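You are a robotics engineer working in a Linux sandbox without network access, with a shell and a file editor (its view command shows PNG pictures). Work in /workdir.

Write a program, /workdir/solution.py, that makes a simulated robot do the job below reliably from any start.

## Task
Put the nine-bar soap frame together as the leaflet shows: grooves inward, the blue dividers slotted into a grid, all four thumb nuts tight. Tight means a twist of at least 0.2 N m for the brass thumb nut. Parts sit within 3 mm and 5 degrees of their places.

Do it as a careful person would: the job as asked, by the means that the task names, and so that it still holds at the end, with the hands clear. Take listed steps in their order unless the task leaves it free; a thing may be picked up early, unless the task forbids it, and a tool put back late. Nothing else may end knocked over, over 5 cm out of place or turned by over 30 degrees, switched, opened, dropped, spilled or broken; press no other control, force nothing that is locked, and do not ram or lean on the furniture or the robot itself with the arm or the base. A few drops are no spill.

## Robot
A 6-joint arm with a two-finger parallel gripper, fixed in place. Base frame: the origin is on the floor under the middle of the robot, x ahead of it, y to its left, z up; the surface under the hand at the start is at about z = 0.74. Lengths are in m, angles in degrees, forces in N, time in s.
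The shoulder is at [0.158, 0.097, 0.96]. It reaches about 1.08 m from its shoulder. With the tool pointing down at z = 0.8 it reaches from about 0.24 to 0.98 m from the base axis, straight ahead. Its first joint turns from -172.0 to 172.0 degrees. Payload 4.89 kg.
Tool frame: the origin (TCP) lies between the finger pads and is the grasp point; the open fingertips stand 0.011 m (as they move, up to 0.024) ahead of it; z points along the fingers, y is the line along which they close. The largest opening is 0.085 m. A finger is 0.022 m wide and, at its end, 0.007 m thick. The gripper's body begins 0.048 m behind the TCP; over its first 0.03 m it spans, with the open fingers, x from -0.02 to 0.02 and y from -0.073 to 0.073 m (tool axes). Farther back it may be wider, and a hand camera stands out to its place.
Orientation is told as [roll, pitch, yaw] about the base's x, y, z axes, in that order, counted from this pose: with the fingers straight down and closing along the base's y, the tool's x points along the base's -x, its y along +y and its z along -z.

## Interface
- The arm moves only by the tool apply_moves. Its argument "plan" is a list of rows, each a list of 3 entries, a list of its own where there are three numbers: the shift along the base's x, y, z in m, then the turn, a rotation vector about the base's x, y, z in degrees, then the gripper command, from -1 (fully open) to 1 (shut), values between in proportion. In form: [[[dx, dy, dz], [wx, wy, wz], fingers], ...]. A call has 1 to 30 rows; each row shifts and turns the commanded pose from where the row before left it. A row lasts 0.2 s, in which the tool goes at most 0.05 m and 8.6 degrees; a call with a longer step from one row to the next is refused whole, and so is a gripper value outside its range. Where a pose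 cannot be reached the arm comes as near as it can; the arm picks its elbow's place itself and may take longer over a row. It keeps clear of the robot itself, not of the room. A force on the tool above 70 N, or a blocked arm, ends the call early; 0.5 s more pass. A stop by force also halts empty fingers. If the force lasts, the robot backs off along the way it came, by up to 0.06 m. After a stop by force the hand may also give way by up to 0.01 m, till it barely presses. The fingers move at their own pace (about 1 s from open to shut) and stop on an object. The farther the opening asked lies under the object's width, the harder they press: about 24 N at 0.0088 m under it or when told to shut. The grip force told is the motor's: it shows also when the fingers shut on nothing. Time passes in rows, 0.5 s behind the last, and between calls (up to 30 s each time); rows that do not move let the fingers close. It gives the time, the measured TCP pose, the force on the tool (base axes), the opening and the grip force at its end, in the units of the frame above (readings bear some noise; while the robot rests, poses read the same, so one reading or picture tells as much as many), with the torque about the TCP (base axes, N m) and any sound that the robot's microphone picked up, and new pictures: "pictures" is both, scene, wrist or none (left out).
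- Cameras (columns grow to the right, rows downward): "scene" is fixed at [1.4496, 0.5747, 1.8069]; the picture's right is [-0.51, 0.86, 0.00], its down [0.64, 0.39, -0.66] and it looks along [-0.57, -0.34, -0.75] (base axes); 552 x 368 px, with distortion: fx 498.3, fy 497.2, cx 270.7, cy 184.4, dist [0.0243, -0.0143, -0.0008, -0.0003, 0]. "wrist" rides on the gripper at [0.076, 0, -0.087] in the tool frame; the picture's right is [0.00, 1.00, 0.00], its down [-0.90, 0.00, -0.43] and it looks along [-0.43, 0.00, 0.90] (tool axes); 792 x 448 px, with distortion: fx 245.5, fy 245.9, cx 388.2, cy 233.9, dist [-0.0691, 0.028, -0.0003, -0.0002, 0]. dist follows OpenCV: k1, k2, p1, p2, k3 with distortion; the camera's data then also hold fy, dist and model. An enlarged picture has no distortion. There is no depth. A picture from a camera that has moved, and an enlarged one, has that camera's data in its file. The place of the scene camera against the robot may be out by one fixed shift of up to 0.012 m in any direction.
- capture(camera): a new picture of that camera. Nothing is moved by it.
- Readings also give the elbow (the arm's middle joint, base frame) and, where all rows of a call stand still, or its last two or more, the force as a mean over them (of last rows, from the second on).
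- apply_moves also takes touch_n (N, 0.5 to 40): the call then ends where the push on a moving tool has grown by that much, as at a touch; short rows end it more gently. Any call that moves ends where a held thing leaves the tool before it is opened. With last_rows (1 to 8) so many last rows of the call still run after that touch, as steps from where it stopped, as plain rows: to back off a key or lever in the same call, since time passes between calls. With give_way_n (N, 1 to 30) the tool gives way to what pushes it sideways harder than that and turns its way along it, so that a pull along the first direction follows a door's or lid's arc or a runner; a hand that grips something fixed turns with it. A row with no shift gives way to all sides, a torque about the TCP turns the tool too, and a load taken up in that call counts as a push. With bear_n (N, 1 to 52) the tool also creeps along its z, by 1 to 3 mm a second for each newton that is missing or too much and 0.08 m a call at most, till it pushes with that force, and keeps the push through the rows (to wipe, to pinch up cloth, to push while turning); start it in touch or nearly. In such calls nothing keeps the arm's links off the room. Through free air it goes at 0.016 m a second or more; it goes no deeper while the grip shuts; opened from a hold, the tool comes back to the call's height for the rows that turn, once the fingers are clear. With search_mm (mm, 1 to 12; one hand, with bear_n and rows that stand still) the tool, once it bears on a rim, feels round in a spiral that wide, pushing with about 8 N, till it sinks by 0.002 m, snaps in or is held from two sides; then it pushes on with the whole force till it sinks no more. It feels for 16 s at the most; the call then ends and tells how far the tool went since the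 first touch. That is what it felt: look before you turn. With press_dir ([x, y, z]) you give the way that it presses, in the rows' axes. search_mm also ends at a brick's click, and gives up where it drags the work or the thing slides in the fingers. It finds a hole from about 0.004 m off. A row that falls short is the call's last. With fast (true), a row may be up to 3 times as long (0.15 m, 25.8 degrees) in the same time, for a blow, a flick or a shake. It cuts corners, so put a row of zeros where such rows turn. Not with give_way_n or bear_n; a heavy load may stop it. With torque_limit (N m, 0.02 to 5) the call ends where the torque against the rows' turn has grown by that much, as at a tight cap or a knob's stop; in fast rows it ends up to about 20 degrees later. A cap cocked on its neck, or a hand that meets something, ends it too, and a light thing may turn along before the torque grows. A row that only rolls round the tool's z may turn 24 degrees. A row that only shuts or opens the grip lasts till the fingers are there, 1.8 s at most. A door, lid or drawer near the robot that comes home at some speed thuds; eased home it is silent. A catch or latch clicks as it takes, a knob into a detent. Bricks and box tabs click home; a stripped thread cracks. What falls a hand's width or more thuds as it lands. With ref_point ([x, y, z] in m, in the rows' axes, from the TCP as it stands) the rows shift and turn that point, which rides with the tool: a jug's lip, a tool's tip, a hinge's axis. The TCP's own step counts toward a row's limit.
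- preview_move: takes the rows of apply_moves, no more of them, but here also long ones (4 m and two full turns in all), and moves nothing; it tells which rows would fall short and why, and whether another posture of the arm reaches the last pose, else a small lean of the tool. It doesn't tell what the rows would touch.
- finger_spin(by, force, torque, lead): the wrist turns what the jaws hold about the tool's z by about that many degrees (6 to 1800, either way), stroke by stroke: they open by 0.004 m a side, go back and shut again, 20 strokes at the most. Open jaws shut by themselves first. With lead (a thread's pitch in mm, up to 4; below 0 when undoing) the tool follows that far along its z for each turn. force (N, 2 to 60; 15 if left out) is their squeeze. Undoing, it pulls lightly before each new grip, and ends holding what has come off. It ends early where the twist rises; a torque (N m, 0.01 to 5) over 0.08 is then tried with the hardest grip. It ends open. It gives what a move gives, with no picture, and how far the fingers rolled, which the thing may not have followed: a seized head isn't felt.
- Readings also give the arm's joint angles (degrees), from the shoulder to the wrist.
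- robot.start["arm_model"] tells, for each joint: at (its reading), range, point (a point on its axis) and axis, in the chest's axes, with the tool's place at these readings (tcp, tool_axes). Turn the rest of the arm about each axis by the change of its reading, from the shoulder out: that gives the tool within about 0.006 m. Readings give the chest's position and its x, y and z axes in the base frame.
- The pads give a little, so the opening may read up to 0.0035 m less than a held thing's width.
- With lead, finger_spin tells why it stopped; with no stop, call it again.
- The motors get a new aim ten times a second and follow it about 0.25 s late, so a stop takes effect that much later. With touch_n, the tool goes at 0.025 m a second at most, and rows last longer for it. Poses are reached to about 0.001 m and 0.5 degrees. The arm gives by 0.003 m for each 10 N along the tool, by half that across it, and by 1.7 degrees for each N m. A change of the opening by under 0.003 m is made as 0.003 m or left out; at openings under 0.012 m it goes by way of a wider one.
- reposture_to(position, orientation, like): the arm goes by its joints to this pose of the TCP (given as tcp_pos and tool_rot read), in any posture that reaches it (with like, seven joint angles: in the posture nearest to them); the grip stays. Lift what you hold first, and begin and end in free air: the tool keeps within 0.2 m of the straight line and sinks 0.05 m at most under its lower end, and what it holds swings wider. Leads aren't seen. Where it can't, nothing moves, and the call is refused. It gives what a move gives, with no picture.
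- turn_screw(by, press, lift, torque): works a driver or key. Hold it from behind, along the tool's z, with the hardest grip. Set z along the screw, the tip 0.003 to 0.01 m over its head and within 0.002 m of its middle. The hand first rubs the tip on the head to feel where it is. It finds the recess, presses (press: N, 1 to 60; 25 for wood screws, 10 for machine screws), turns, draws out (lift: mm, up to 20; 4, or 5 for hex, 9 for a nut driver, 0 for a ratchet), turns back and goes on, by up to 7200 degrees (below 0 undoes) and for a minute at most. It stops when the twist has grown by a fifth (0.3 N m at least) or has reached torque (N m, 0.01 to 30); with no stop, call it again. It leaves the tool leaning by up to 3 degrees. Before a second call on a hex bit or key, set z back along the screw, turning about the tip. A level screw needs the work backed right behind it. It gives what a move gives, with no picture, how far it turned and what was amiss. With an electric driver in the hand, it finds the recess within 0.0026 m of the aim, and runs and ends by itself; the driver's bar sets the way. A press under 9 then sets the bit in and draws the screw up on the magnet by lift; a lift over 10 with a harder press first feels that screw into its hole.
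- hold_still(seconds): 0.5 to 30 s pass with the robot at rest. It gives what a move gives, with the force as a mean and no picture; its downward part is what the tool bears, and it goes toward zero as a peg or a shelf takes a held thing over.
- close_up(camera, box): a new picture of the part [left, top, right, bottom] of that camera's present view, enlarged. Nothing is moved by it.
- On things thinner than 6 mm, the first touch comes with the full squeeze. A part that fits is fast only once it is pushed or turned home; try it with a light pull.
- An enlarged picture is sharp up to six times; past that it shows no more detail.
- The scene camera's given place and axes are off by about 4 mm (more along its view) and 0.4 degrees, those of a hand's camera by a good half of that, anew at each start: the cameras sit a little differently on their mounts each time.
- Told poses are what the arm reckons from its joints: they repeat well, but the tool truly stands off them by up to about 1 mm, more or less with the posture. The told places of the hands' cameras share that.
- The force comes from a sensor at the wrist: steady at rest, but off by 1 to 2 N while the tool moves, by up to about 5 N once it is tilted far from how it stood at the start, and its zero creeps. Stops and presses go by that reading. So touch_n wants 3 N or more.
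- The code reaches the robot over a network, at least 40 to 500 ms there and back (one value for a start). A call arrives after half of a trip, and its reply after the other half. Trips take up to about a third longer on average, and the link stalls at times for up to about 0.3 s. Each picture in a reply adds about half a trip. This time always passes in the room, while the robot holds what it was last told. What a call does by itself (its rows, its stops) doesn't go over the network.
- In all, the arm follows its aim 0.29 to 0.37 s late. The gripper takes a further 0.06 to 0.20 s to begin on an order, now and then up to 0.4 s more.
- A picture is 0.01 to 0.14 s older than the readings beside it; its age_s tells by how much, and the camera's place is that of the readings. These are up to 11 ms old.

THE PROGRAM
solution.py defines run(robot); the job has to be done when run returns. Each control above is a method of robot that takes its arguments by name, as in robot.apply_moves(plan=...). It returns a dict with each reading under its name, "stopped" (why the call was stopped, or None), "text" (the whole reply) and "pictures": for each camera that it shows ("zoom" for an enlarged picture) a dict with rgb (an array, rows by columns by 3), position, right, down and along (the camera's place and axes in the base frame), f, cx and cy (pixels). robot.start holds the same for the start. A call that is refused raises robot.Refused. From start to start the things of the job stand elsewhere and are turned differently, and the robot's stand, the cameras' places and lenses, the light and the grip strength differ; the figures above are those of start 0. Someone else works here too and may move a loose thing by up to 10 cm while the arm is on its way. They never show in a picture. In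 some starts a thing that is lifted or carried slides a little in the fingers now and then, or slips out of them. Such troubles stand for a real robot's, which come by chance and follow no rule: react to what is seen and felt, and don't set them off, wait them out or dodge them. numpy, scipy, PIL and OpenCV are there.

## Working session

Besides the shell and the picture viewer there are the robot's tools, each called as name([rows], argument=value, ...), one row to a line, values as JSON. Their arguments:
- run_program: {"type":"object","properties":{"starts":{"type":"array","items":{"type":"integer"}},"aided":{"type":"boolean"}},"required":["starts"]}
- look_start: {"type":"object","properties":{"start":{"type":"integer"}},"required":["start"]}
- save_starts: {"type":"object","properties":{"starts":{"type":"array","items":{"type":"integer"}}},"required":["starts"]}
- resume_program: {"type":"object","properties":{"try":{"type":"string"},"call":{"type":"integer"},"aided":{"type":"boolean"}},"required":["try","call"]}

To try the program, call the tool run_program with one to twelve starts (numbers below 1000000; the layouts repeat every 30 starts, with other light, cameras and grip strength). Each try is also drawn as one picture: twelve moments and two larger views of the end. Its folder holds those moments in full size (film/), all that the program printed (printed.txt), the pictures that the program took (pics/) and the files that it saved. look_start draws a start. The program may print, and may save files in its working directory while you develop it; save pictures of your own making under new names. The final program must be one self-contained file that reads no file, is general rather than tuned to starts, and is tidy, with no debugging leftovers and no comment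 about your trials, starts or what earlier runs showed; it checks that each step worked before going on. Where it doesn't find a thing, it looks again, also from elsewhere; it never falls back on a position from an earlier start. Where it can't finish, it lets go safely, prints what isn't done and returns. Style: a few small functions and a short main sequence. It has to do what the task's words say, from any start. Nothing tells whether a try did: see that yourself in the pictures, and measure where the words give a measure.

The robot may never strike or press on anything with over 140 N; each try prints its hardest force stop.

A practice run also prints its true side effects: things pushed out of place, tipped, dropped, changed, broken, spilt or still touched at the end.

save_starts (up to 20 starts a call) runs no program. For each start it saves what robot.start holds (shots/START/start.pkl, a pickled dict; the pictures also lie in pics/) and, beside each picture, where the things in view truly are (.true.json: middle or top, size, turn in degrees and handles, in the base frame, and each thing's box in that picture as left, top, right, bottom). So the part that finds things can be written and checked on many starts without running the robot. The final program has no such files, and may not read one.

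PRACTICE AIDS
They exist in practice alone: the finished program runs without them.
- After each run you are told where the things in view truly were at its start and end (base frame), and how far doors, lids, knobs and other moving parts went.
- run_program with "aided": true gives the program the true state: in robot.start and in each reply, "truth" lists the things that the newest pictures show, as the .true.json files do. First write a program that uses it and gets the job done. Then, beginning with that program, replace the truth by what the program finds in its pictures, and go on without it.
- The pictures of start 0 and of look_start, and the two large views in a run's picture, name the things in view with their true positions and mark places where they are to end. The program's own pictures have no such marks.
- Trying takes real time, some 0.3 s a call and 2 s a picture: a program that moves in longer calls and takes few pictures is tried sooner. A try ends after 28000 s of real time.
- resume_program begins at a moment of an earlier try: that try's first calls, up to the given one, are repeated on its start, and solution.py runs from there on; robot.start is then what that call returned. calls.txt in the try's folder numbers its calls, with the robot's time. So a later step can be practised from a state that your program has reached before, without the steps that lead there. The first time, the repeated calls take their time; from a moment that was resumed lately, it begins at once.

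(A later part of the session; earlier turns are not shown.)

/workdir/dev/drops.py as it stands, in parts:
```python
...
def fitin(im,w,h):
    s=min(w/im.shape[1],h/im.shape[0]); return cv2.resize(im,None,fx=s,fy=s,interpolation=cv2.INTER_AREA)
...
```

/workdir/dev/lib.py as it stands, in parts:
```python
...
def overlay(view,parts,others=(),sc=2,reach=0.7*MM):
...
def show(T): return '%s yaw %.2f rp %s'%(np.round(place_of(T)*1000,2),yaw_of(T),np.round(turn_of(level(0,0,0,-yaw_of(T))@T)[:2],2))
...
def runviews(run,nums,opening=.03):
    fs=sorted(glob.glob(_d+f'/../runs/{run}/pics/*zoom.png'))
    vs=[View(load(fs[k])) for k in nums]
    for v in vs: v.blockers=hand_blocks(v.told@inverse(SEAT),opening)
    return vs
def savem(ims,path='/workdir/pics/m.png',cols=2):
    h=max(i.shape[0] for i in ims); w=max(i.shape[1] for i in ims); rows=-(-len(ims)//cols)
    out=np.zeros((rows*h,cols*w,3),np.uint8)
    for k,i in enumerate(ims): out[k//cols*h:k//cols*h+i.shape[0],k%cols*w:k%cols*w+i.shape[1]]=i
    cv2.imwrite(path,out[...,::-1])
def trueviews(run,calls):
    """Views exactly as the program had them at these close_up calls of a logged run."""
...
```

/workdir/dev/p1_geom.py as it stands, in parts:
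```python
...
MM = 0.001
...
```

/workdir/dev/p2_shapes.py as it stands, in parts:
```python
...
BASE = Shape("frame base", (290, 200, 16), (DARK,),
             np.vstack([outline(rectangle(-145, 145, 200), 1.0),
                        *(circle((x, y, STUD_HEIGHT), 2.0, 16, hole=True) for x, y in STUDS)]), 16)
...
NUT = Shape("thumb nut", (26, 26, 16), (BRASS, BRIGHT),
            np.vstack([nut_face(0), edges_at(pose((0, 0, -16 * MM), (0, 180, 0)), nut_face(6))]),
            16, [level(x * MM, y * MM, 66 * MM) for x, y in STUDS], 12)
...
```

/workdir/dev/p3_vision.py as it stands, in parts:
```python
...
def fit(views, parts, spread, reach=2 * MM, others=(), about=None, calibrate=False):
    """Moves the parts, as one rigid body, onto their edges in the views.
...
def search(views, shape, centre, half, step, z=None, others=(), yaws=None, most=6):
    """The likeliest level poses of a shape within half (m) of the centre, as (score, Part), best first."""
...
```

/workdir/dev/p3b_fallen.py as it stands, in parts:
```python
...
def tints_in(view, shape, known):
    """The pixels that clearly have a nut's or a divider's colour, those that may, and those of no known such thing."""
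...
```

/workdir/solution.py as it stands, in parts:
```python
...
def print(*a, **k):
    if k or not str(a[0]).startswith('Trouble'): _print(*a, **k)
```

```bash
cd /workdir; grep -E 'STOP|TROUBLE|SHORT' runs/029_start54/log.txt; cut -c1-420 runs/029_start54/replies.txt | sed -e 's/chest position.*//' | tail -22; python3 carries.py 029 2>&1 | tail -15
```

```text
[21] STOP stopped in row 9: the arm was blocked; the commanded pose is now the measured one [0.6889, -0.4104, 1.0802] 0.0304
[1] apply_moves {} 3 cpu 1 time_s: 1.3 | tcp_pos: [0.3897, 0.1986, 1.08] | tool_rot: [0.0, -0.1, 0.0] | ft_force: [0.2, -0.2, 0.3] | mean force: [0.04, -0.17, 0.25] | wrist_torque: [0.03, 0.01, -0.01] | grip_width: 0.0304 | gripper_force: 0.0 | joint angles: [10.7, -17.7, 0.0, 114.0, 96.4, 90.1, 10.7] | elbow: [-0.068, -0.017, 1.365] | joints allow a turn about the tool's z of: [160.0, -180.0] | 
[2] capture {'camera': 'scene'} 0 cpu 1 taken
[3] apply_moves {} 16 cpu 2 time_s: 6.3 | tcp_pos: [0.7602, -0.024, 1.08] | tool_rot: [-0.2, 0.0, -95.7] | ft_force: [0.0, 0.2, 0.5] | mean force: [0.11, 0.08, 0.22] | wrist_torque: [-0.05, 0.0, 0.0] | grip_width: 0.0308 | gripper_force: 0.0 | joint angles: [-13.0, 27.6, 0.0, 64.5, 91.9, 90.0, 82.7] | elbow: [0.2529, -0.037, 1.3371] | joints allow a turn about the tool's z of: [90.0, -250.0] | 
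[4] close_up {'camera': 'wrist', 'box': [0, 0, 792, 358]} 0 cpu 2 1.01 times; it has an f, cx and cy of its own
[5] apply_moves {} 16 cpu 2 time_s: 10.3 | tcp_pos: [0.7602, -0.0239, 1.0802] | tool_rot: [-0.1, 0.0, -5.7] | ft_force: [-0.5, 0.8, 0.1] | mean force: [-0.37, 0.59, 0.32] | wrist_torque: [-0.12, -0.07, 0.01] | grip_width: 0.0308 | gripper_force: 0.1 | joint angles: [-13.0, 27.5, 0.0, 64.7, 92.1, 90.1, -7.2] | elbow: [0.2529, -0.037, 1.3371] | joints allow a turn about the tool's z of: [180.0, -160.0] | 
[6] close_up {'camera': 'wrist', 'box': [0, 0, 792, 358]} 0 cpu 2 1.01 times; it has an f, cx and cy of its own
[7] apply_moves {} 16 cpu 2 time_s: 14.4 | tcp_pos: [0.7602, -0.024, 1.0803] | tool_rot: [0.0, 0.1, 84.2] | ft_force: [0.0, 1.1, 0.0] | mean force: [-0.02, 1.15, 0.23] | wrist_torque: [-0.18, 0.01, -0.01] | grip_width: 0.0308 | gripper_force: 0.1 | joint angles: [-13.0, 27.5, 0.0, 64.7, 92.2, 90.1, -97.2] | elbow: [0.2529, -0.037, 1.3371] | joints allow a turn about the tool's z of: [270.0, -70.0] | 
[8] close_up {'camera': 'wrist', 'box': [0, 0, 792, 358]} 0 cpu 2 1.01 times; it has an f, cx and cy of its own
[9] apply_moves {} 10 cpu 2 time_s: 17.9 | tcp_pos: [0.5565, -0.0121, 1.0797] | tool_rot: [0.0, 0.0, 87.6] | ft_force: [0.7, 0.5, -0.1] | mean force: [0.06, 0.42, -0.11] | wrist_torque: [-0.04, 0.09, 0.0] | grip_width: 0.0308 | gripper_force: 0.1 | joint angles: [-17.0, -1.2, 0.0, 100.5, 99.3, 90.0, -104.6] | elbow: [0.054, 0.009, 1.3849] | joints allow a turn about the tool's z of: [280.0, -70.0] | 
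[10] close_up {'camera': 'wrist', 'box': [0, 0, 792, 358]} 0 cpu 2 1.01 times; it has an f, cx and cy of its own
[11] apply_moves {} 16 cpu 2 time_s: 21.9 | tcp_pos: [0.5565, -0.0121, 1.0798] | tool_rot: [-0.2, 0.0, -2.0] | ft_force: [-0.2, 0.4, 0.2] | mean force: [-0.08, 0.3, 0.12] | wrist_torque: [-0.04, -0.04, 0.01] | grip_width: 0.0308 | gripper_force: 0.1 | joint angles: [-17.0, -1.2, 0.0, 100.5, 99.4, 90.2, -15.0] | elbow: [0.054, 0.009, 1.3849] | joints allow a turn about the tool's z of: [190.0, -160.0] | 
[12] close_up {'camera': 'wrist', 'box': [0, 0, 792, 358]} 0 cpu 2 1.01 times; it has an f, cx and cy of its own
[13] apply_moves {} 16 cpu 2 time_s: 26.1 | tcp_pos: [0.5563, -0.0122, 1.0798] | tool_rot: [-0.3, -0.1, -91.9] | ft_force: [0.2, 0.0, 0.1] | mean force: [0.19, 0.04, 0.26] | wrist_torque: [0.02, 0.04, 0.0] | grip_width: 0.0308 | gripper_force: 0.0 | joint angles: [-17.0, -1.0, 0.0, 100.3, 99.0, 90.2, 74.9] | elbow: [0.0551, 0.0088, 1.385] | joints allow a turn about the tool's z of: [100.0, -250.0] | 
[14] close_up {'camera': 'wrist', 'box': [0, 0, 792, 358]} 0 cpu 2 1.01 times; it has an f, cx and cy of its own
[15] apply_moves {} 17 cpu 3 time_s: 30.9 | tcp_pos: [0.83, -0.3137, 1.0799] | tool_rot: [-0.1, -0.1, 168.4] | ft_force: [-0.1, 0.3, 0.5] | mean force: [-0.08, 0.3, 0.92] | wrist_torque: [-0.03, 0.01, -0.01] | grip_width: 0.0308 | gripper_force: 0.1 | joint angles: [-31.5, 54.6, 0.0, 18.1, 72.6, 89.9, 160.1] | elbow: [0.359, -0.1749, 1.2061] | joints allow a turn about the tool's z of: [10.0, -330.0] | 
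[16] close_up {'camera': 'wrist', 'box': [0, 0, 792, 358]} 0 cpu 3 1.01 times; it has an f, cx and cy of its own
[17] apply_moves {} 16 cpu 3 time_s: 34.9 | tcp_pos: [0.8301, -0.3138, 1.08] | tool_rot: [-0.1, -0.1, -101.9] | ft_force: [0.0, 0.1, 0.1] | mean force: [-0.04, 0.37, 0.1] | wrist_torque: [-0.01, 0.01, 0.01] | grip_width: 0.0308 | gripper_force: 0.1 | joint angles: [-31.4, 54.6, 0.0, 18.1, 72.7, 90.2, 70.5] | elbow: [0.3601, -0.175, 1.2059] | joints allow a turn about the tool's z of: [100.0, -240.0] | 
[18] close_up {'camera': 'wrist', 'box': [0, 0, 792, 358]} 0 cpu 3 1.01 times; it has an f, cx and cy of its own
[19] apply_moves {} 16 cpu 3 time_s: 39.0 | tcp_pos: [0.8301, -0.3138, 1.0796] | tool_rot: [-0.1, 0.0, -11.8] | ft_force: [-0.4, 0.0, 0.1] | mean force: [-0.3, -0.01, 0.22] | wrist_torque: [0.01, -0.06, 0.01] | grip_width: 0.0308 | gripper_force: 0.0 | joint angles: [-31.4, 54.3, 0.0, 18.8, 73.2, 90.1, -19.6] | elbow: [0.358, -0.1741, 1.208] | joints allow a turn about the tool's z of: [190.0, -150.0] | chest positio
[20] close_up {'camera': 'wrist', 'box': [0, 0, 792, 358]} 0 cpu 3 1.01 times; it has an f, cx and cy of its own
[21] apply_moves {} 18 cpu 4 time_s: 42.0 | tcp_pos: [0.6889, -0.4104, 1.0802] | tool_rot: [0.1, -0.5, 34.6] | ft_force: [0.1, -0.2, 0.3] | wrist_torque: [0.03, 0.01, 0.0] | grip_width: 0.0304 | gripper_force: 0.1 | joint angles: [-43.6, 35.5, 0.0, 52.2, 87.7, 89.5, -78.2] | elbow: [0.2431, -0.165, 1.3059] | joints allow a turn about the tool's z of: [250.0, -90.0] | the forearm leant on something, up to 19 N | chest
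start43 lw lw ew ew lds(LOST@4s) lds lds sds sds btn btn btn btn
start44 lw lw ew ew lds(LOST@4s) lds(+5@7s) lds sds sds sds sds(OUT@5s) sds sds(-3@46s) sds btn btn btn btn
start45 lw(OUT@1s LOST@1s) lw lw lw lw ew ew lds lds ? lds sds sds sds(+3@2s -11@24s) sds(-7@45s) btn btn btn btn
start48 lw lw ew ew lds btn btn btn btn
start50 lw lw lw ew ew ew lds(LOST@4s) lds lds sds(LOST@3s) sds sds btn(OUT@7s) btn btn btn btn btn btn
start52 lw lw ew ew lds lds lds sds(LOST@4s) sds sds btn btn btn btn
start53 lw lw ew ew lds(LOST@5s) lds lds sds(LOST@5s) sds sds btn btn btn(OUT@5s) btn btn btn
start54 
start55 lw lw lw ew ew ew lds lds btn btn btn btn
start56 lw lw ew ew lds lds lds sds ? sds btn btn btn btn
start57 lw lw ew ew lds lds lds sds(LOST@4s) sds sds btn btn btn btn
start59 lw lw ew ew lds(LOST@5s) lds lds sds(LOST@4s) sds sds btn btn btn btn
```

View /workdir/runs/029_start54/film.png

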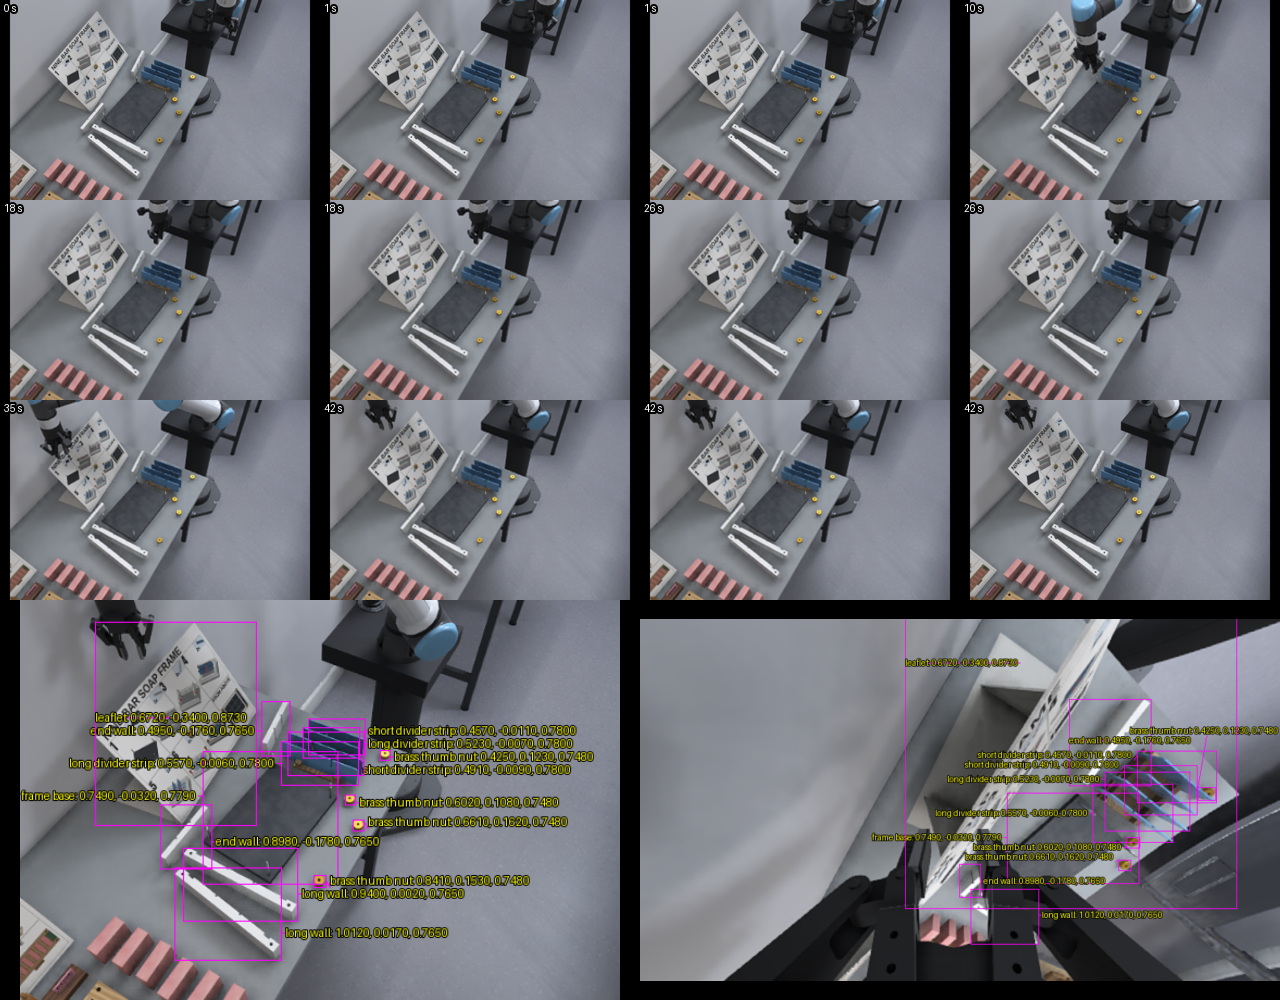

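```bash
cd /workdir/dev; ls ../runs/029_start54/pics | head -30; cat > t18.py <<'E'
from lib import *
vs=runviews('029_start54',[0,1,2]); ims=[]
for v in vs:
    for s,p in search([v],BASE,np.array([.76,-.024,.75]),.13,3*MM,most=2):
        print(round(s,2),show(p.pose),end=' '); print(fit([v],[p],(5,5,5,.01,.01,3),5*MM),show(p.pose))
        ims.append(overlay(v,[p],sc=1,reach=1.3*MM))
savem(ims,cols=2)
E
python3 t18.py
```

```text
000_scene.json
000_scene.png
000_wrist.json
000_wrist.png
002_scene.json
002_scene.png
004_zoom.json
004_zoom.png
007_zoom.json
007_zoom.png
009_zoom.json
009_zoom.png
012_zoom.json
012_zoom.png
014_zoom.json
014_zoom.png
017_zoom.json
017_zoom.png
019_zoom.json
019_zoom.png
022_zoom.json
022_zoom.png
024_zoom.json
024_zoom.png
0.55 [748. -33. 756.] yaw 176.04 rp [0. 0.] [0.94 0.65] [749.37 -33.53 757.19] yaw 175.68 rp [0. 0.]
0.24 [799.  78. 756.] yaw 1.78 rp [0. 0.] [0.05 0.2 ] [798.56  77.   758.68] yaw 1.73 rp [ 0. -0.]
0.57 [748. -33. 756.] yaw 176.04 rp [0. 0.] [0.96 0.57] [751.6  -32.13 757.22] yaw 175.67 rp [-0.  0.]
0.24 [ 661. -141.  756.] yaw 5.33 rp [0. 0.] [0.84 0.08] [ 657.21 -138.22  755.97] yaw 6.55 rp [-0.  0.]
0.54 [799. -36. 756.] yaw 176.04 rp [0. 0.] [0.77 0.15] [797.12 -34.17 757.6 ] yaw 175.56 rp [-0.  0.]
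0.46 [640. -24. 756.] yaw 177.81 rp [0. 0.] [0.62 0.08] [642.33 -22.15 757.41] yaw 175.60 rp [-0.  0.]
```

View /workdir/pics/m.png

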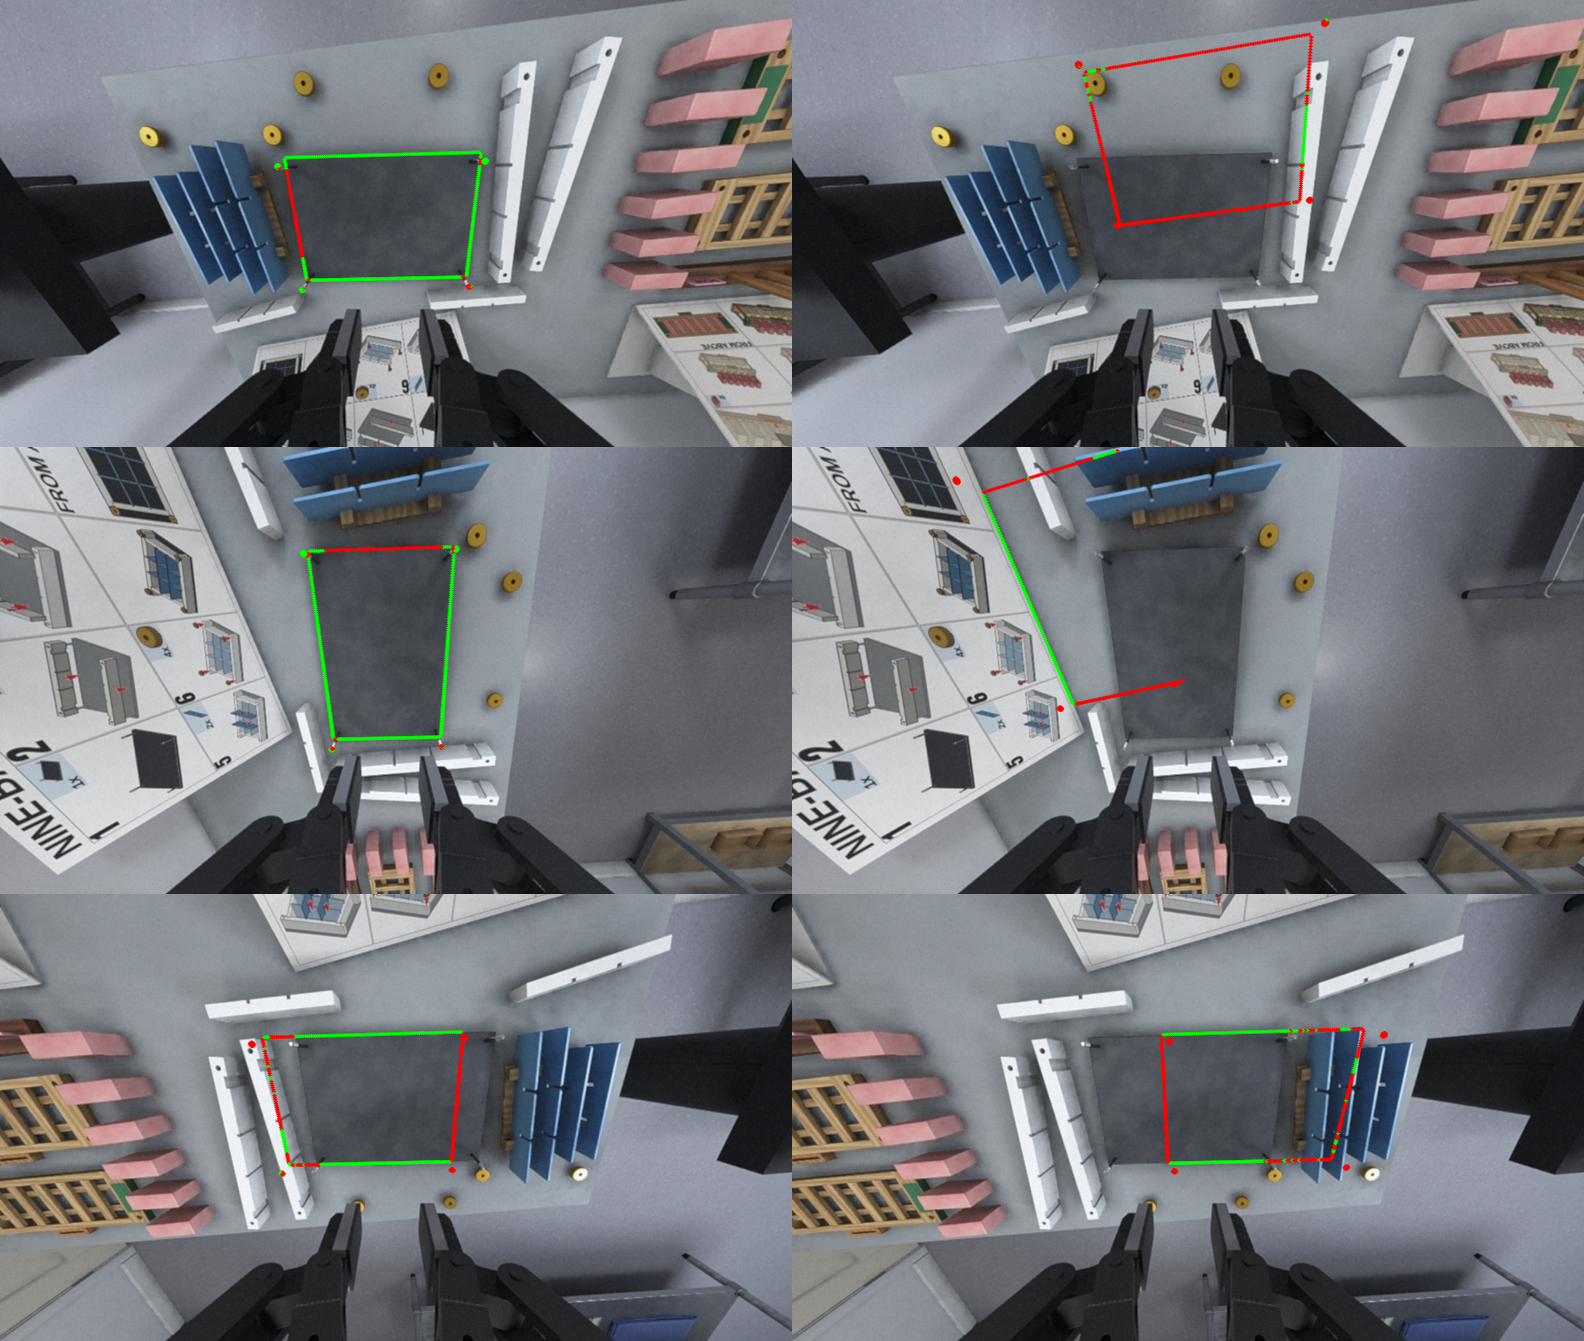

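```bash
cd /workdir; f(){ grep -v -E 'settle|frame \[|check |TRUE held|\] grip|search|^\[[0-9]+\]     |soap|lifted|outline' runs/029_start$1/log.txt | awk -v a=$2 -v b=$3 '{n=substr($1,2)+0} n>=a && n<=b' | cut -c1-${4:-190}; }; grep -n -E 'INJ|TROUBLE|GAVE' runs/029_start53/log.txt | cut -c1-150; f 53 385 500 | grep -v -E 'spin|descend' | head -70
```

```text
163:[133] INJECTED long divider [0.5  0.05 0.87] in base [-190.1    57.96  113.93]
165:[133] TROUBLE the long divider is no longer in the hand
266:[212] INJECTED short divider [0.4  0.04 0.87] in base [-289.88   46.08  114.35]
268:[212] TROUBLE the short divider is no longer in the hand
477:[372] TROUBLE the arm was stopped on its way: stopped in row 7: the held thing left the tool; the commanded pose is now the measured one
579:[472] TROUBLE the thumb nut lay where it could not be grasped
593:[478] TROUBLE the thumb nut lay where it could not be grasped
607:[484] TROUBLE the thumb nut lay where it could not be grasped
621:[490] TROUBLE the thumb nut lay where it could not be grasped
635:[496] TROUBLE the thumb nut lay where it could not be grasped
636:[496] GAVE UP the thumb nuts are not all in place
[390] stray nut [0.74 0.67]
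[390] stray nut [1.   0.73]
[390] found thumb nut [485.66 121.32 753.14] [156.99 -10.02   2.09] 
[392] approach thumb nut (0, 0, 0) room 9 cost 2 1.0 [629.8 136.4 756. ] yaw -0.00 [-0.41  1.15 -0.  ] 0.0 w 26
[395] approach thumb nut (0, 0, 0) room 9 cost 2 1.0 [629.8 136.1 756. ] yaw 0.00 [-0.02 -0.35 -0.  ] 0.0 w 26
[396]   closed 0.0258 43.6 [-0.3, -0.3, 0.7] [0.04, -0.04, 0.01]
[408]   TRUE new brass thumb nut [0.559, -0.091, 0.82] -176.0 tilt 0 [0.812, 0.828]
[411] on stud 1.0 [ 0.24 -0.1   5.28 -0.19  0.05 -0.  ]
[413]   TRUE new brass thumb nut [0.559, -0.091, 0.817] -45.0 tilt 0 [0.809, 0.825]
[420]   TRUE new brass thumb nut [0.559, -0.091, 0.814] 102.0 tilt 0 [0.806, 0.822]
[425] approach thumb nut (0, 0, -15) room 2 cost 183 1 [485.7 118.2 745.8] yaw -6.73 [0. 0. 0.] 0.0 w 26
[430] approach thumb nut (0, 0, -15) room 2 cost 183 1 [485.7 118.2 745.8] yaw -6.73 [0. 0. 0.] 0.0 w 26
[431]   closed 0.0255 43.9 [0.1, -1.5, 1.5] [0.19, 0.02, 0.0]
[432] set down thumb nut 215 [568.99 186.44 756.4 ] [ 90.73 -52.38  90.73] [217, 215, 223, 218, 217, 217, 218, 218, 218, 226]
[434]   early -2.4
[435]   TRUE new brass thumb nut [0.568, 0.185, 0.753] -151.0 tilt 90 [0.736, 0.771]
[442] stray nut [0.46 0.47]
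[442] stray nut [0. 0.]
[448] stray nut [0.41 0.5 ]
[448] stray nut [0. 0.]
[448] found thumb nut [568.34 185.03 756.16] [ 94.72 -19.98  62.57] 
[450] approach thumb nut (0, 0, 0) room 18 cost 112 1 [572.2 178.  756.1] yaw 28.19 [0. 0. 0.] 0.0 w 26
[454] approach thumb nut (0, 0, 0) room 18 cost 112 1 [572.2 178.  756.1] yaw 28.19 [0. 0. 0.] 0.0 w 26
[455]   closed 0.0255 44.3 [-0.4, -0.7, 0.7] [0.11, -0.03, 0.0]
[456] set down thumb nut 150 [892.37  -0.41 756.4 ] [ 69.28  69.28 -69.28] [213, 214, 214, 214, 215, 215, 217, 150, 217, 217]
[458]   early -0.8
[459]   TRUE new brass thumb nut [0.893, 0.0, 0.753] -180.0 tilt 90 [0.736, 0.77]
[466] stray nut [0.66 0.6 ]
[466] stray nut [0. 0.]
[472] stray nut [0.19 0.17]
[472] stray nut [0. 0.]
[472] found thumb nut [1189.37  -84.78  800.52] [ 61.95 -72.55 -72.04] 
[472] drag thumb nut [ 1.19 -0.08  0.8 ] None False
[472] TROUBLE the thumb nut lay where it could not be grasped
[478] drag thumb nut [ 1.19 -0.08  0.8 ] None False
[478] TROUBLE the thumb nut lay where it could not be grasped
[484] drag thumb nut [ 1.19 -0.08  0.8 ] None False
[484] TROUBLE the thumb nut lay where it could not be grasped
[490] drag thumb nut [ 1.19 -0.08  0.8 ] None False
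[490] TROUBLE the thumb nut lay where it could not be grasped
[496] drag thumb nut [ 1.19 -0.08  0.8 ] None False
[496] TROUBLE the thumb nut lay where it could not be grasped
[496] GAVE UP the thumb nuts are not all in place
```

```bash
cd /workdir; grep -E 'outline|found|stray' runs/029_start53/log.txt | tail -22 | cut -c1-150; grep -E 'outline|found|stray' runs/029_start50/log.txt | tail -22| cut -c1-150; cd dev; python3 - <<'E'
from lib import *
from drops import fitin
vs=trueviews('029_start53',[462,464,466,468,470,472]); ims=[]
for v in vs:
    cl,t,un=tints_in(v,NUT,[]); im=v.image.astype(np.uint8).copy(); im[cl]=(255,0,0); ims.append(fitin(im,530,300))
savem(ims,cols=3)
E
```

```text
[230] stray short divider 2.02 (array([0.4 , 0.04, 0.78]), array([ -1.35,   1.39, -92.21]))
[230] found short divider [402.48  39.52 780.47] [ -1.35   1.39 -92.21] 
[384] outline 501 [  1.31   1.34   5.97 -27.77 -20.05 161.36]
[384] stray nut [0.76 0.71]
[390] outline 44 [ -0.11   0.64  10.85 156.99 -10.02   2.09]
[390] stray nut [0.74 0.67]
[390] stray nut [1.   0.73]
[390] found thumb nut [485.66 121.32 753.14] [156.99 -10.02   2.09] 
[442] outline 6 [ -0.59   1.34  13.35 106.37   5.14  37.78]
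[442] stray nut [0.46 0.47]
[442] stray nut [0. 0.]
[448] outline 24 [ -2.88   2.89  14.16  94.72 -19.98  62.57]
[448] stray nut [0.41 0.5 ]
[448] stray nut [0. 0.]
[448] found thumb nut [568.34 185.03 756.16] [ 94.72 -19.98  62.57] 
[466] outline 692 [-25.82  22.    10.72 110.88 -87.65 -58.07]
[466] stray nut [0.66 0.6 ]
[466] stray nut [0. 0.]
[472] outline 852 [-16.71  -7.38  18.52  61.95 -72.55 -72.04]
[472] stray nut [0.19 0.17]
[472] stray nut [0. 0.]
[472] found thumb nut [1189.37  -84.78  800.52] [ 61.95 -72.55 -72.04] 
[192] outline 168 [  3.97 -81.22   8.98 125.1  130.97   3.14]
[192] stray long divider 1.91 (array([ 0.53, -0.06,  0.78]), array([-0.59, -0.44, 92.84]))
[198] outline 29 [-2.78  8.75 34.23 -0.49 -1.14 92.99]
[198] stray long divider 1.99 (array([ 0.53, -0.06,  0.78]), array([-0.67, -0.97, 92.97]))
[198] found long divider [530.39 -58.43 780.7 ] [-0.67 -0.97 92.97] 
[269] outline 32 [ -0.31 -68.03  29.81  -1.36  -2.09  93.2 ]
[269] stray short divider 1.99 (array([ 0.46, -0.05,  0.78]), array([-2.06, -1.42, 93.02]))
[275] outline 40 [  0.44 -44.97  35.87   1.3   -2.25 -86.85]
[275] stray short divider 2.04 (array([ 0.46, -0.05,  0.78]), array([  1.91,  -1.61, -86.79]))
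[275] found short divider [464.72 -46.77 781.87] [  1.91  -1.61 -86.79] 
[345] outline 25 [  -5.7     0.75   13.32   20.22  -60.9  -175.66]
[345] stray nut [0.76 0.99]
[351] outline 61 [  0.58   1.98  10.61 127.71   7.02  -8.95]
[351] stray nut [0.77 1.  ]
[351] found thumb nut [759.28  39.08 748.  ] [  0. 180.   0.] 
[370] outline 6 [ 2.16  0.3  13.63 90.52 61.22 81.18]
[370] stray nut [0.41 0.42]
[370] stray nut [0. 0.]
[376] outline 20 [-0.28  0.08 13.72 54.22 80.73 52.95]
[376] stray nut [0.44 0.48]
[376] stray nut [0. 0.]
[376] found thumb nut [ 595.28 -279.12  755.72] [54.22 80.73 52.95] Traceback (most recent call last):
  File "<stdin>", line 3, in <module>
  File "/workdir/dev/lib.py", line 46, in trueviews
    st=start(int(run.split('start')[1]))
  File "/workdir/dev/../truthlib.py", line 8, in start
    def start(s): return pickle.load(open(f'/workdir/shots/{s}/start.pkl','rb'))
                                     ~~~~^^^^^^^^^^^^^^^^^^^^^^^^^^^^^^^^^^^^^^
FileNotFoundError: [Errno 2] No such file or directory: '/workdir/shots/53/start.pkl'
```

View /workdir/pics/m.png

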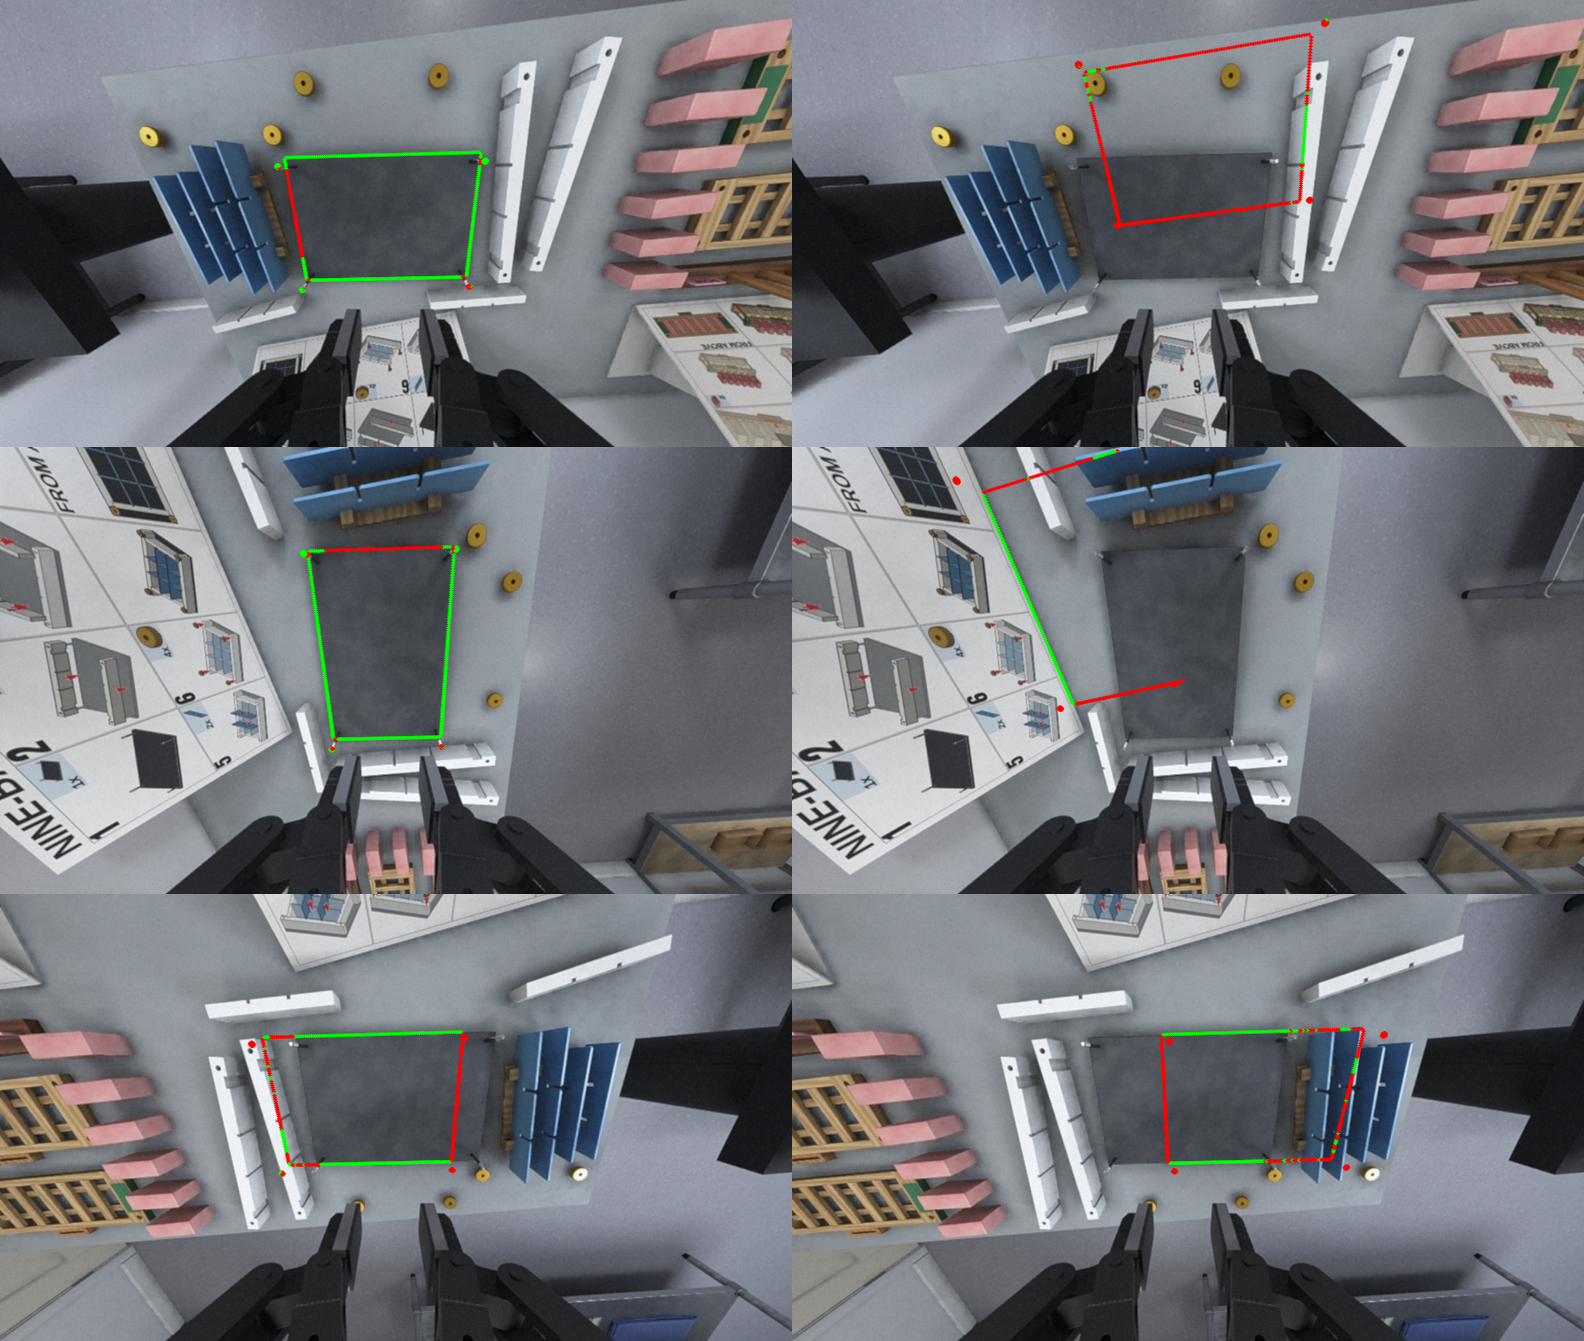

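save_starts(starts=[43,44,45,48,50,52,53,54,55,56,57,59])

```text
shots/43: start.pkl, pics/000_scene.true.json, pics/000_wrist.true.json
shots/44: start.pkl, pics/000_scene.true.json, pics/000_wrist.true.json
shots/45: start.pkl, pics/000_scene.true.json, pics/000_wrist.true.json
shots/48: start.pkl, pics/000_scene.true.json, pics/000_wrist.true.json
shots/50: start.pkl, pics/000_scene.true.json, pics/000_wrist.true.json
shots/52: start.pkl, pics/000_scene.true.json, pics/000_wrist.true.json
shots/53: start.pkl, pics/000_scene.true.json, pics/000_wrist.true.json
shots/54: start.pkl, pics/000_scene.true.json, pics/000_wrist.true.json
shots/55: start.pkl, pics/000_scene.true.json, pics/000_wrist.true.json
shots/56: start.pkl, pics/000_scene.true.json, pics/000_wrist.true.json
shots/57: start.pkl, pics/000_scene.true.json, pics/000_wrist.true.json
shots/59: start.pkl, pics/000_scene.true.json, pics/000_wrist.true.json
```

```bash
cd /workdir; cat > f.sh <<'E'
#!/bin/bash
# ./f.sh RUN_startK from to [width]
grep -v -E 'settle|frame \[|check |TRUE held|\] grip|search|^\[[0-9]+\]     |soap|lifted|outline|spin' runs/$1/log.txt | awk -v a=$2 -v b=$3 '{n=substr($1,2)+0} n>=a && n<=b' | cut -c1-${4:-170}
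E
chmod +x f.sh; for s in 43 48 55 56; do echo == $s; a=$(grep INJ runs/029_start$s/log.txt | tail -1 | cut -d] -f1 | tr -d '['); b=$(grep GAVE runs/029_start$s/log.txt | tail -1 | cut -d] -f1| tr -d '['); ./f.sh 029_start$s $a $b | grep -v -E 'descend|\] stray' | head -42; done
```

```text
== 43
[219] INJECTED short divider [ 0.6  -0.01  0.93] in base [-92.21 -11.52 174.69]
[219] TROUBLE the arm was stopped on its way: injected
[237] found short divider [523.98   1.49 752.65] [52.77 63.41 80.91] 
[239] approach short divider (0, 0, 0) room 20 cost 0 1.0 [415.7 -56.4 812. ] yaw 97.66 [-0.16 -0.18 -0.  ] -0.04 w 3
[242] approach short divider (0, 0, 0) room 20 cost 0 1.0 [415.7 -56.3 812. ] yaw 97.65 [-0.04  0.14 -0.  ] -0.01 w 3
[243]   closed 0.0027 17.3 [-0.8, 0.5, 0.2] [-0.06, -0.09, 0.01]
[259]   TRUE new short divider strip [0.656, -0.003, 0.788] -90.0 tilt 0 [0.756, 0.82]
[260] drag short divider [0.52 0.   0.75] [-0.01  0.02  0.  ] (array([0.53, 0.  , 0.79]), (-149.99999999999997, array([ 0., 20.,  0.])))
[265]   TRUE new short divider strip [0.515, 0.017, 0.75] -85.0 tilt 76 [0.739, 0.761]
[265]   TRUE new divider holder [0.423, -0.053, 0.752] -174.0 tilt 0 [0.74, 0.764]
[265]   dragged [0.5159, 0.0184, 0.7776] [-1.1, -2.1, 8.2] None
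[266] SHORT [-1.49 -1.6   3.7   0.47 -0.    0.09]
[266] TROUBLE the short divider lay where it could not be grasped
[284] found short divider [514.69  17.1  750.59] [-61.94  54.74 -71.81] 
[284] drag short divider [0.51 0.02 0.75] [-0.01  0.02  0.  ] (array([0.51, 0.02, 0.78]), (89.99999999999999, array([0., 0., 0.])))
[288]   TRUE new short divider strip [0.51, 0.025, 0.741] -88.0 tilt 90 [0.74, 0.743]
[288]   TRUE new divider holder [0.414, -0.053, 0.752] -174.0 tilt 0 [0.74, 0.764]
[288] SHORT [ 0.75  0.38 10.    0.1   0.2   0.1 ]
[288]   dragged [0.5053, 0.0336, 0.7666] [-2.3, -1.6, 12.5] None
[289] SHORT [-0.99  0.71  5.   -0.    0.   -0.  ]
[289] TROUBLE the short divider lay where it could not be grasped
[307] found short divider [509.89  24.87 741.5 ] [-70.4   67.51 -67.51] 
[307] drag short divider [0.51 0.02 0.74] [-0.   -0.02  0.  ] (array([0.51, 0.02, 0.77]), (119.99999999999999, array([0., 0., 0.])))
[312]   TRUE new short divider strip [0.51, 0.006, 0.741] -88.0 tilt 90 [0.74, 0.743]
[312]   dragged [0.5108, 0.005, 0.7668] [-1.0, 3.8, 11.3] None
[313] TROUBLE the short divider lay where it could not be grasped
[331] found short divider [510.     5.73 741.5 ] [-70.36  67.58 -67.57] 
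[331] drag short divider [0.51 0.01 0.74] [0.   0.02 0.  ] (array([0.51, 0.01, 0.77]), (89.99999999999999, array([0., 0., 0.])))
[335]   dragged [0.5105, 0.0246, 0.7668] [-2.3, -3.3, 11.2] None
[336] SHORT [-0.92  0.72  4.49 -0.2  -0.5  -0.1 ]
[336] TROUBLE the short divider lay where it could not be grasped
[354] found short divider [510.99  24.42 741.5 ] [-70.02  68.11 -68.11] 
[354] drag short divider [0.51 0.02 0.74] [-0.02  0.    0.  ] (array([0.51, 0.06, 0.77]), (0.0, array([0., 0., 0.])))
[358]   TRUE new short divider strip [0.495, 0.025, 0.741] -85.0 tilt 90 [0.74, 0.743]
[358]   TRUE new divider holder [0.403, -0.053, 0.752] -175.0 tilt 0 [0.74, 0.764]
[358]   dragged [0.4915, 0.0569, 0.7666] [2.2, -0.2, 9.6] None
[359] SHORT [ 1.42 -0.    4.09  0.2   0.5   0.  ]
[359] TROUBLE the short divider lay where it could not be grasped
[359] GAVE UP the short dividers are not all in place
== 48
[137] INJECTED long divider [0.52 0.61 0.92] in base [-103.94  -17.39  160.46]
[137] TROUBLE the arm was stopped on its way: injected
[155] found long divider [569.16 640.68 791.41] [  13.91  -13.62 -104.53] 
[157] approach long divider (-15, 0, 3) room 2 cost 59 1.0 [559.7 642.3 822. ] yaw -104.98 [-0.3   0.49 -0.  ] 0.05 w 3
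[161] TROUBLE the fingers met something on their way to the long divider
[179] found long divider [569.08 640.67 791.32] [-12.52 -12.72  74.08] 
[181] approach long divider (-15, 0, 3) room 2 cost 57 1.0 [559.9 642.2 822. ] yaw 75.00 [-0.07  0.38 -0.  ] 0.04 w 3
[189] TROUBLE the fingers met something on their way to the long divider
[207] found long divider [569.   640.32 791.77] [-12.29 -12.69  74.09] 
[207] drag long divider [0.57 0.64 0.79] None False
[207] TROUBLE the long divider lay where it could not be grasped
[215] approach long divider (-15, 0, 3) room 2 cost 59 1.0 [559.6 642.3 822.5] yaw 75.05 [-0.21  0.62 -0.  ] -0.01 w 3
[220] TROUBLE the fingers met something on their way to the long divider
[238] found long divider [569.17 640.5  791.64] [  13.56  -13.35 -104.54] 
[240] approach long divider (-15, 0, 3) room 2 cost 57 1.0 [559.7 642.3 822.3] yaw -105.02 [-0.45  0.7  -0.  ] 0.01 w 3
[247] TROUBLE the fingers met something on their way to the long divider
[247] GAVE UP 
== 55
[163] INJECTED long divider [0.63 0.02 0.92] in base [-134.24    5.29  160.41]
[163] TROUBLE the arm was stopped on its way: injected
[181] found long divider [593.16  39.73 752.8 ] [ 54.37 -52.7  -76.5 ] 
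[183] approach long divider (-15, 0, 0) room 10 cost 4 1.0 [514.5  52.6 812. ] yaw 92.51 [0.27 0.26 0.  ] 0.03 w 3
[191] approach long divider (-15, 0, 0) room 10 cost 4 1.0 [514.7  52.7 812. ] yaw 92.52 [ 0.12  0.09 -0.  ] 0.01 w 3
[192]   closed 0.0028 25.1 [0.4, 0.5, 0.9] [-0.1, 0.03, 0.01]
[211]   TRUE new long divider strip [0.771, -0.008, 0.788] -179.0 tilt 0 [0.756, 0.82]
[214] approach long divider (-55, 50, 0) room 2 cost 99 0.92 [562.4  39.2 764.2] yaw -88.21 [-0.85  0.41  0.  ] 0.1 w 3
[220] TROUBLE the fingers met something on their way to the long divider
[238] found long divider [593.3   39.69 753.36] [-52.46 -54.19  79.51] 
[238] drag long divider [0.59 0.04 0.75] [-0.01 -0.02  0.  ] (array([0.6 , 0.04, 0.79]), (-149.99999999999997, array([ 0., 20.,  0.])))
[242]   TRUE new long divider strip [0.592, 0.037, 0.741] -89.0 tilt 90 [0.74, 0.743]
[242]   TRUE new short divider strip [0.476, 0.051, 0.78] -89.0 tilt 0 [0.748, 0.812]
[242]   TRUE new short divider strip [0.444, 0.05, 0.78] -89.0 tilt 5 [0.748, 0.812]
[242]   TRUE new divider holder [0.493, 0.051, 0.752] -179.0 tilt 0 [0.74, 0.764]
[242] SHORT [-4.77 -0.16 12.74 -0.    0.1  -0.  ]
[242]   dragged [0.5844, 0.0235, 0.7687] [-1.7, 0.4, 6.2] None
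[243] TROUBLE the long divider lay where it could not be grasped
[261] found long divider [591.24  37.12 741.5 ] [-68.56 -70.4   70.4 ] 
[261] drag long divider [0.59 0.04 0.74] [-0.   -0.02  0.  ] (array([0.59, 0.04, 0.77]), (0.0, array([0., 0., 0.])))
[265]   TRUE new long divider strip [0.592, 0.02, 0.741] -89.0 tilt 90 [0.74, 0.743]
[265]   dragged [0.5916, 0.018, 0.7665] [-1.8, 3.6, 10.9] None
[266] SHORT [ 0.91 -0.91  3.9   0.1   0.2   0.1 ]
[266] TROUBLE the long divider lay where it could not be grasped
[284] found long divider [591.68  19.42 741.5 ] [ 69.99 -68.17 -68.17] 
[284] drag long divider [0.59 0.02 0.74] [0.   0.02 0.  ] (array([0.59, 0.02, 0.77]), (0.0, array([0., 0., 0.])))
[288]   dragged [0.5925, 0.0376, 0.7666] [-2.7, -4.2, 9.8] None
[289] TROUBLE the long divider lay where it could not be grasped
[290] SHORT [-1.82  0.86  4.   -0.2   0.3   0.1 ]
[308] found long divider [591.13  36.64 741.5 ] [ 69.99 -68.17 -68.17] 
[308] drag long divider [0.59 0.04 0.74] [-0.   -0.02  0.  ] (array([0.59, 0.04, 0.77]), (0.0, array([0., 0., 0.])))
[312]   dragged [0.5919, 0.0172, 0.7665] [-0.2, 3.0, 10.0] None
[313] SHORT [ 0.82 -0.73  3.89  0.1   0.2   0.  ]
[313] TROUBLE the long divider lay where it could not be grasped
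[313] GAVE UP 
== 56
[274] INJECTED short divider [0.51 0.   0.92] in base [-227.51   29.84  160.2 ]
[274] TROUBLE the arm was stopped on its way: injected
[292] found short divider [494.74   8.05 779.47] [ 0.78 -0.79 89.86] 
[292] drag short divider [0.49 0.01 0.78] None False
[292] TROUBLE the short divider lay where it could not be grasped
[300] approach short divider (0, 0, 0) room 2 cost 50 0.5 [490.4   9.5 812. ] yaw 89.63 [1.14 0.91 0.  ] -0.1 w 3
[302]   TRUE new divider holder [0.507, 0.008, 0.752] 180.0 tilt 0 [0.74, 0.764]
[304] TROUBLE the fingers met something on their way to the short divider
[322] found short divider [474.81   9.41 788.29] [30.82 30.71 85.93] 
[322] drag short divider [0.47 0.01 0.79] [-0.05  0.03  0.  ] (array([0.47, 0.01, 0.85]), (0.0, array([0., 0., 0.])))
[326] SHORT [-0.2  0.2 66.3 -0.   0.4 -0.1]
[326]   dragged [0.423, 0.0396, 0.7683] [1.5, -1.0, 0.2] None
[327] TROUBLE the short divider lay where it could not be grasped
[357] found short divider [474.92   9.36 788.38] [30.78 30.72 85.91] 
[359] approach short divider (0, 40, 0) room 6 cost 31 0.79 [495.2   9.5 813.1] yaw 89.76 [-0.04  0.18 -0.  ] -0.02 w 3
[366] approach short divider (0, 40, 0) room 6 cost 31 0.78 [495.4   9.6 813.1] yaw 89.77 [ 0.2   0.07 -0.  ] 0.01 w 3
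[367]   TRUE new short divider strip [0.475, 0.01, 0.79] -90.0 tilt 28 [0.761, 0.819]
[367]   TRUE new divider holder [0.512, 0.008, 0.752] 180.0 tilt 0 [0.74, 0.764]
[367]   closed 0.0164 41.0 [-1.1, -1.4, 6.1] [0.19, 0.43, -0.02]
[368]   rose 0.006 41.1 [-0.7, -1.6, 6.6] None
[369]   rose 0.006 40.1 [0.7, -2.3, -0.2] None
[370]   rose 0.006 40.4 [0.9, -0.8, -1.4] None
[371]   rose 0.006 40.6 [1.0, -0.9, -1.2] None
[372]   rose 0.006 41.2 [1.2, -1.2, -1.3] None
[373]   rose 0.006 41.0 [0.7, -1.0, -0.3] None
[374]   rose 0.006 40.8 [1.1, -1.5, -0.8] None
[375]   rose 0.006 41.0 [0.5, -1.0, -1.2] None
[377]   TRUE new short divider strip [0.485, 0.009, 0.78] -90.0 tilt 4 [0.748, 0.812]
[377]   TRUE new short divider strip [0.476, 0.01, 0.795] -90.0 tilt 14 [0.764, 0.827]
[378]   TRUE new short divider strip [0.404, 0.012, 0.741] -89.0 tilt 90 [0.74, 0.743]
[378] TROUBLE the fingers did not get hold of the short divider
[384] moved short divider [495.3   5.9 811.5] yaw 88.78
[396] found short divider [403.92  12.04 741.5 ] [-68.76 -70.08  70.08] 
[402] found short divider [484.45   8.28 780.34] [  2.34  -2.48 -89.88] 
[404] approach short divider (0, 0, 0) room 20 cost 1 1.0 [482.7   8.5 812.3] yaw -89.90 [-0.06  0.2  -0.  ] 0.01 w 3
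[409] approach short divider (0, 0, 0) room 20 cost 1 1.0 [482.7   8.7 812.3] yaw -89.88 [ 0.05  0.15 -0.  ] 0.02 w 3
[410]   closed 0.0028 35.5 [0.4, -1.4, 1.0] [0.19, 0.1, 0.01]
[415] levelled [-0.45  0.4  -6.24]
[430]   TRUE new short divider strip [0.709, -0.014, 0.788] -87.0 tilt 0 [0.756, 0.82]
[433] approach short divider (0, 0, -30) room 2 cost 321 1.0 [371.8  11.8 741.5] yaw 90.82 [-0.16  0.23  0.  ] -0.26 w 64
[438] TROUBLE the fingers met something on their way to the short divider
[438] GAVE UP 
```

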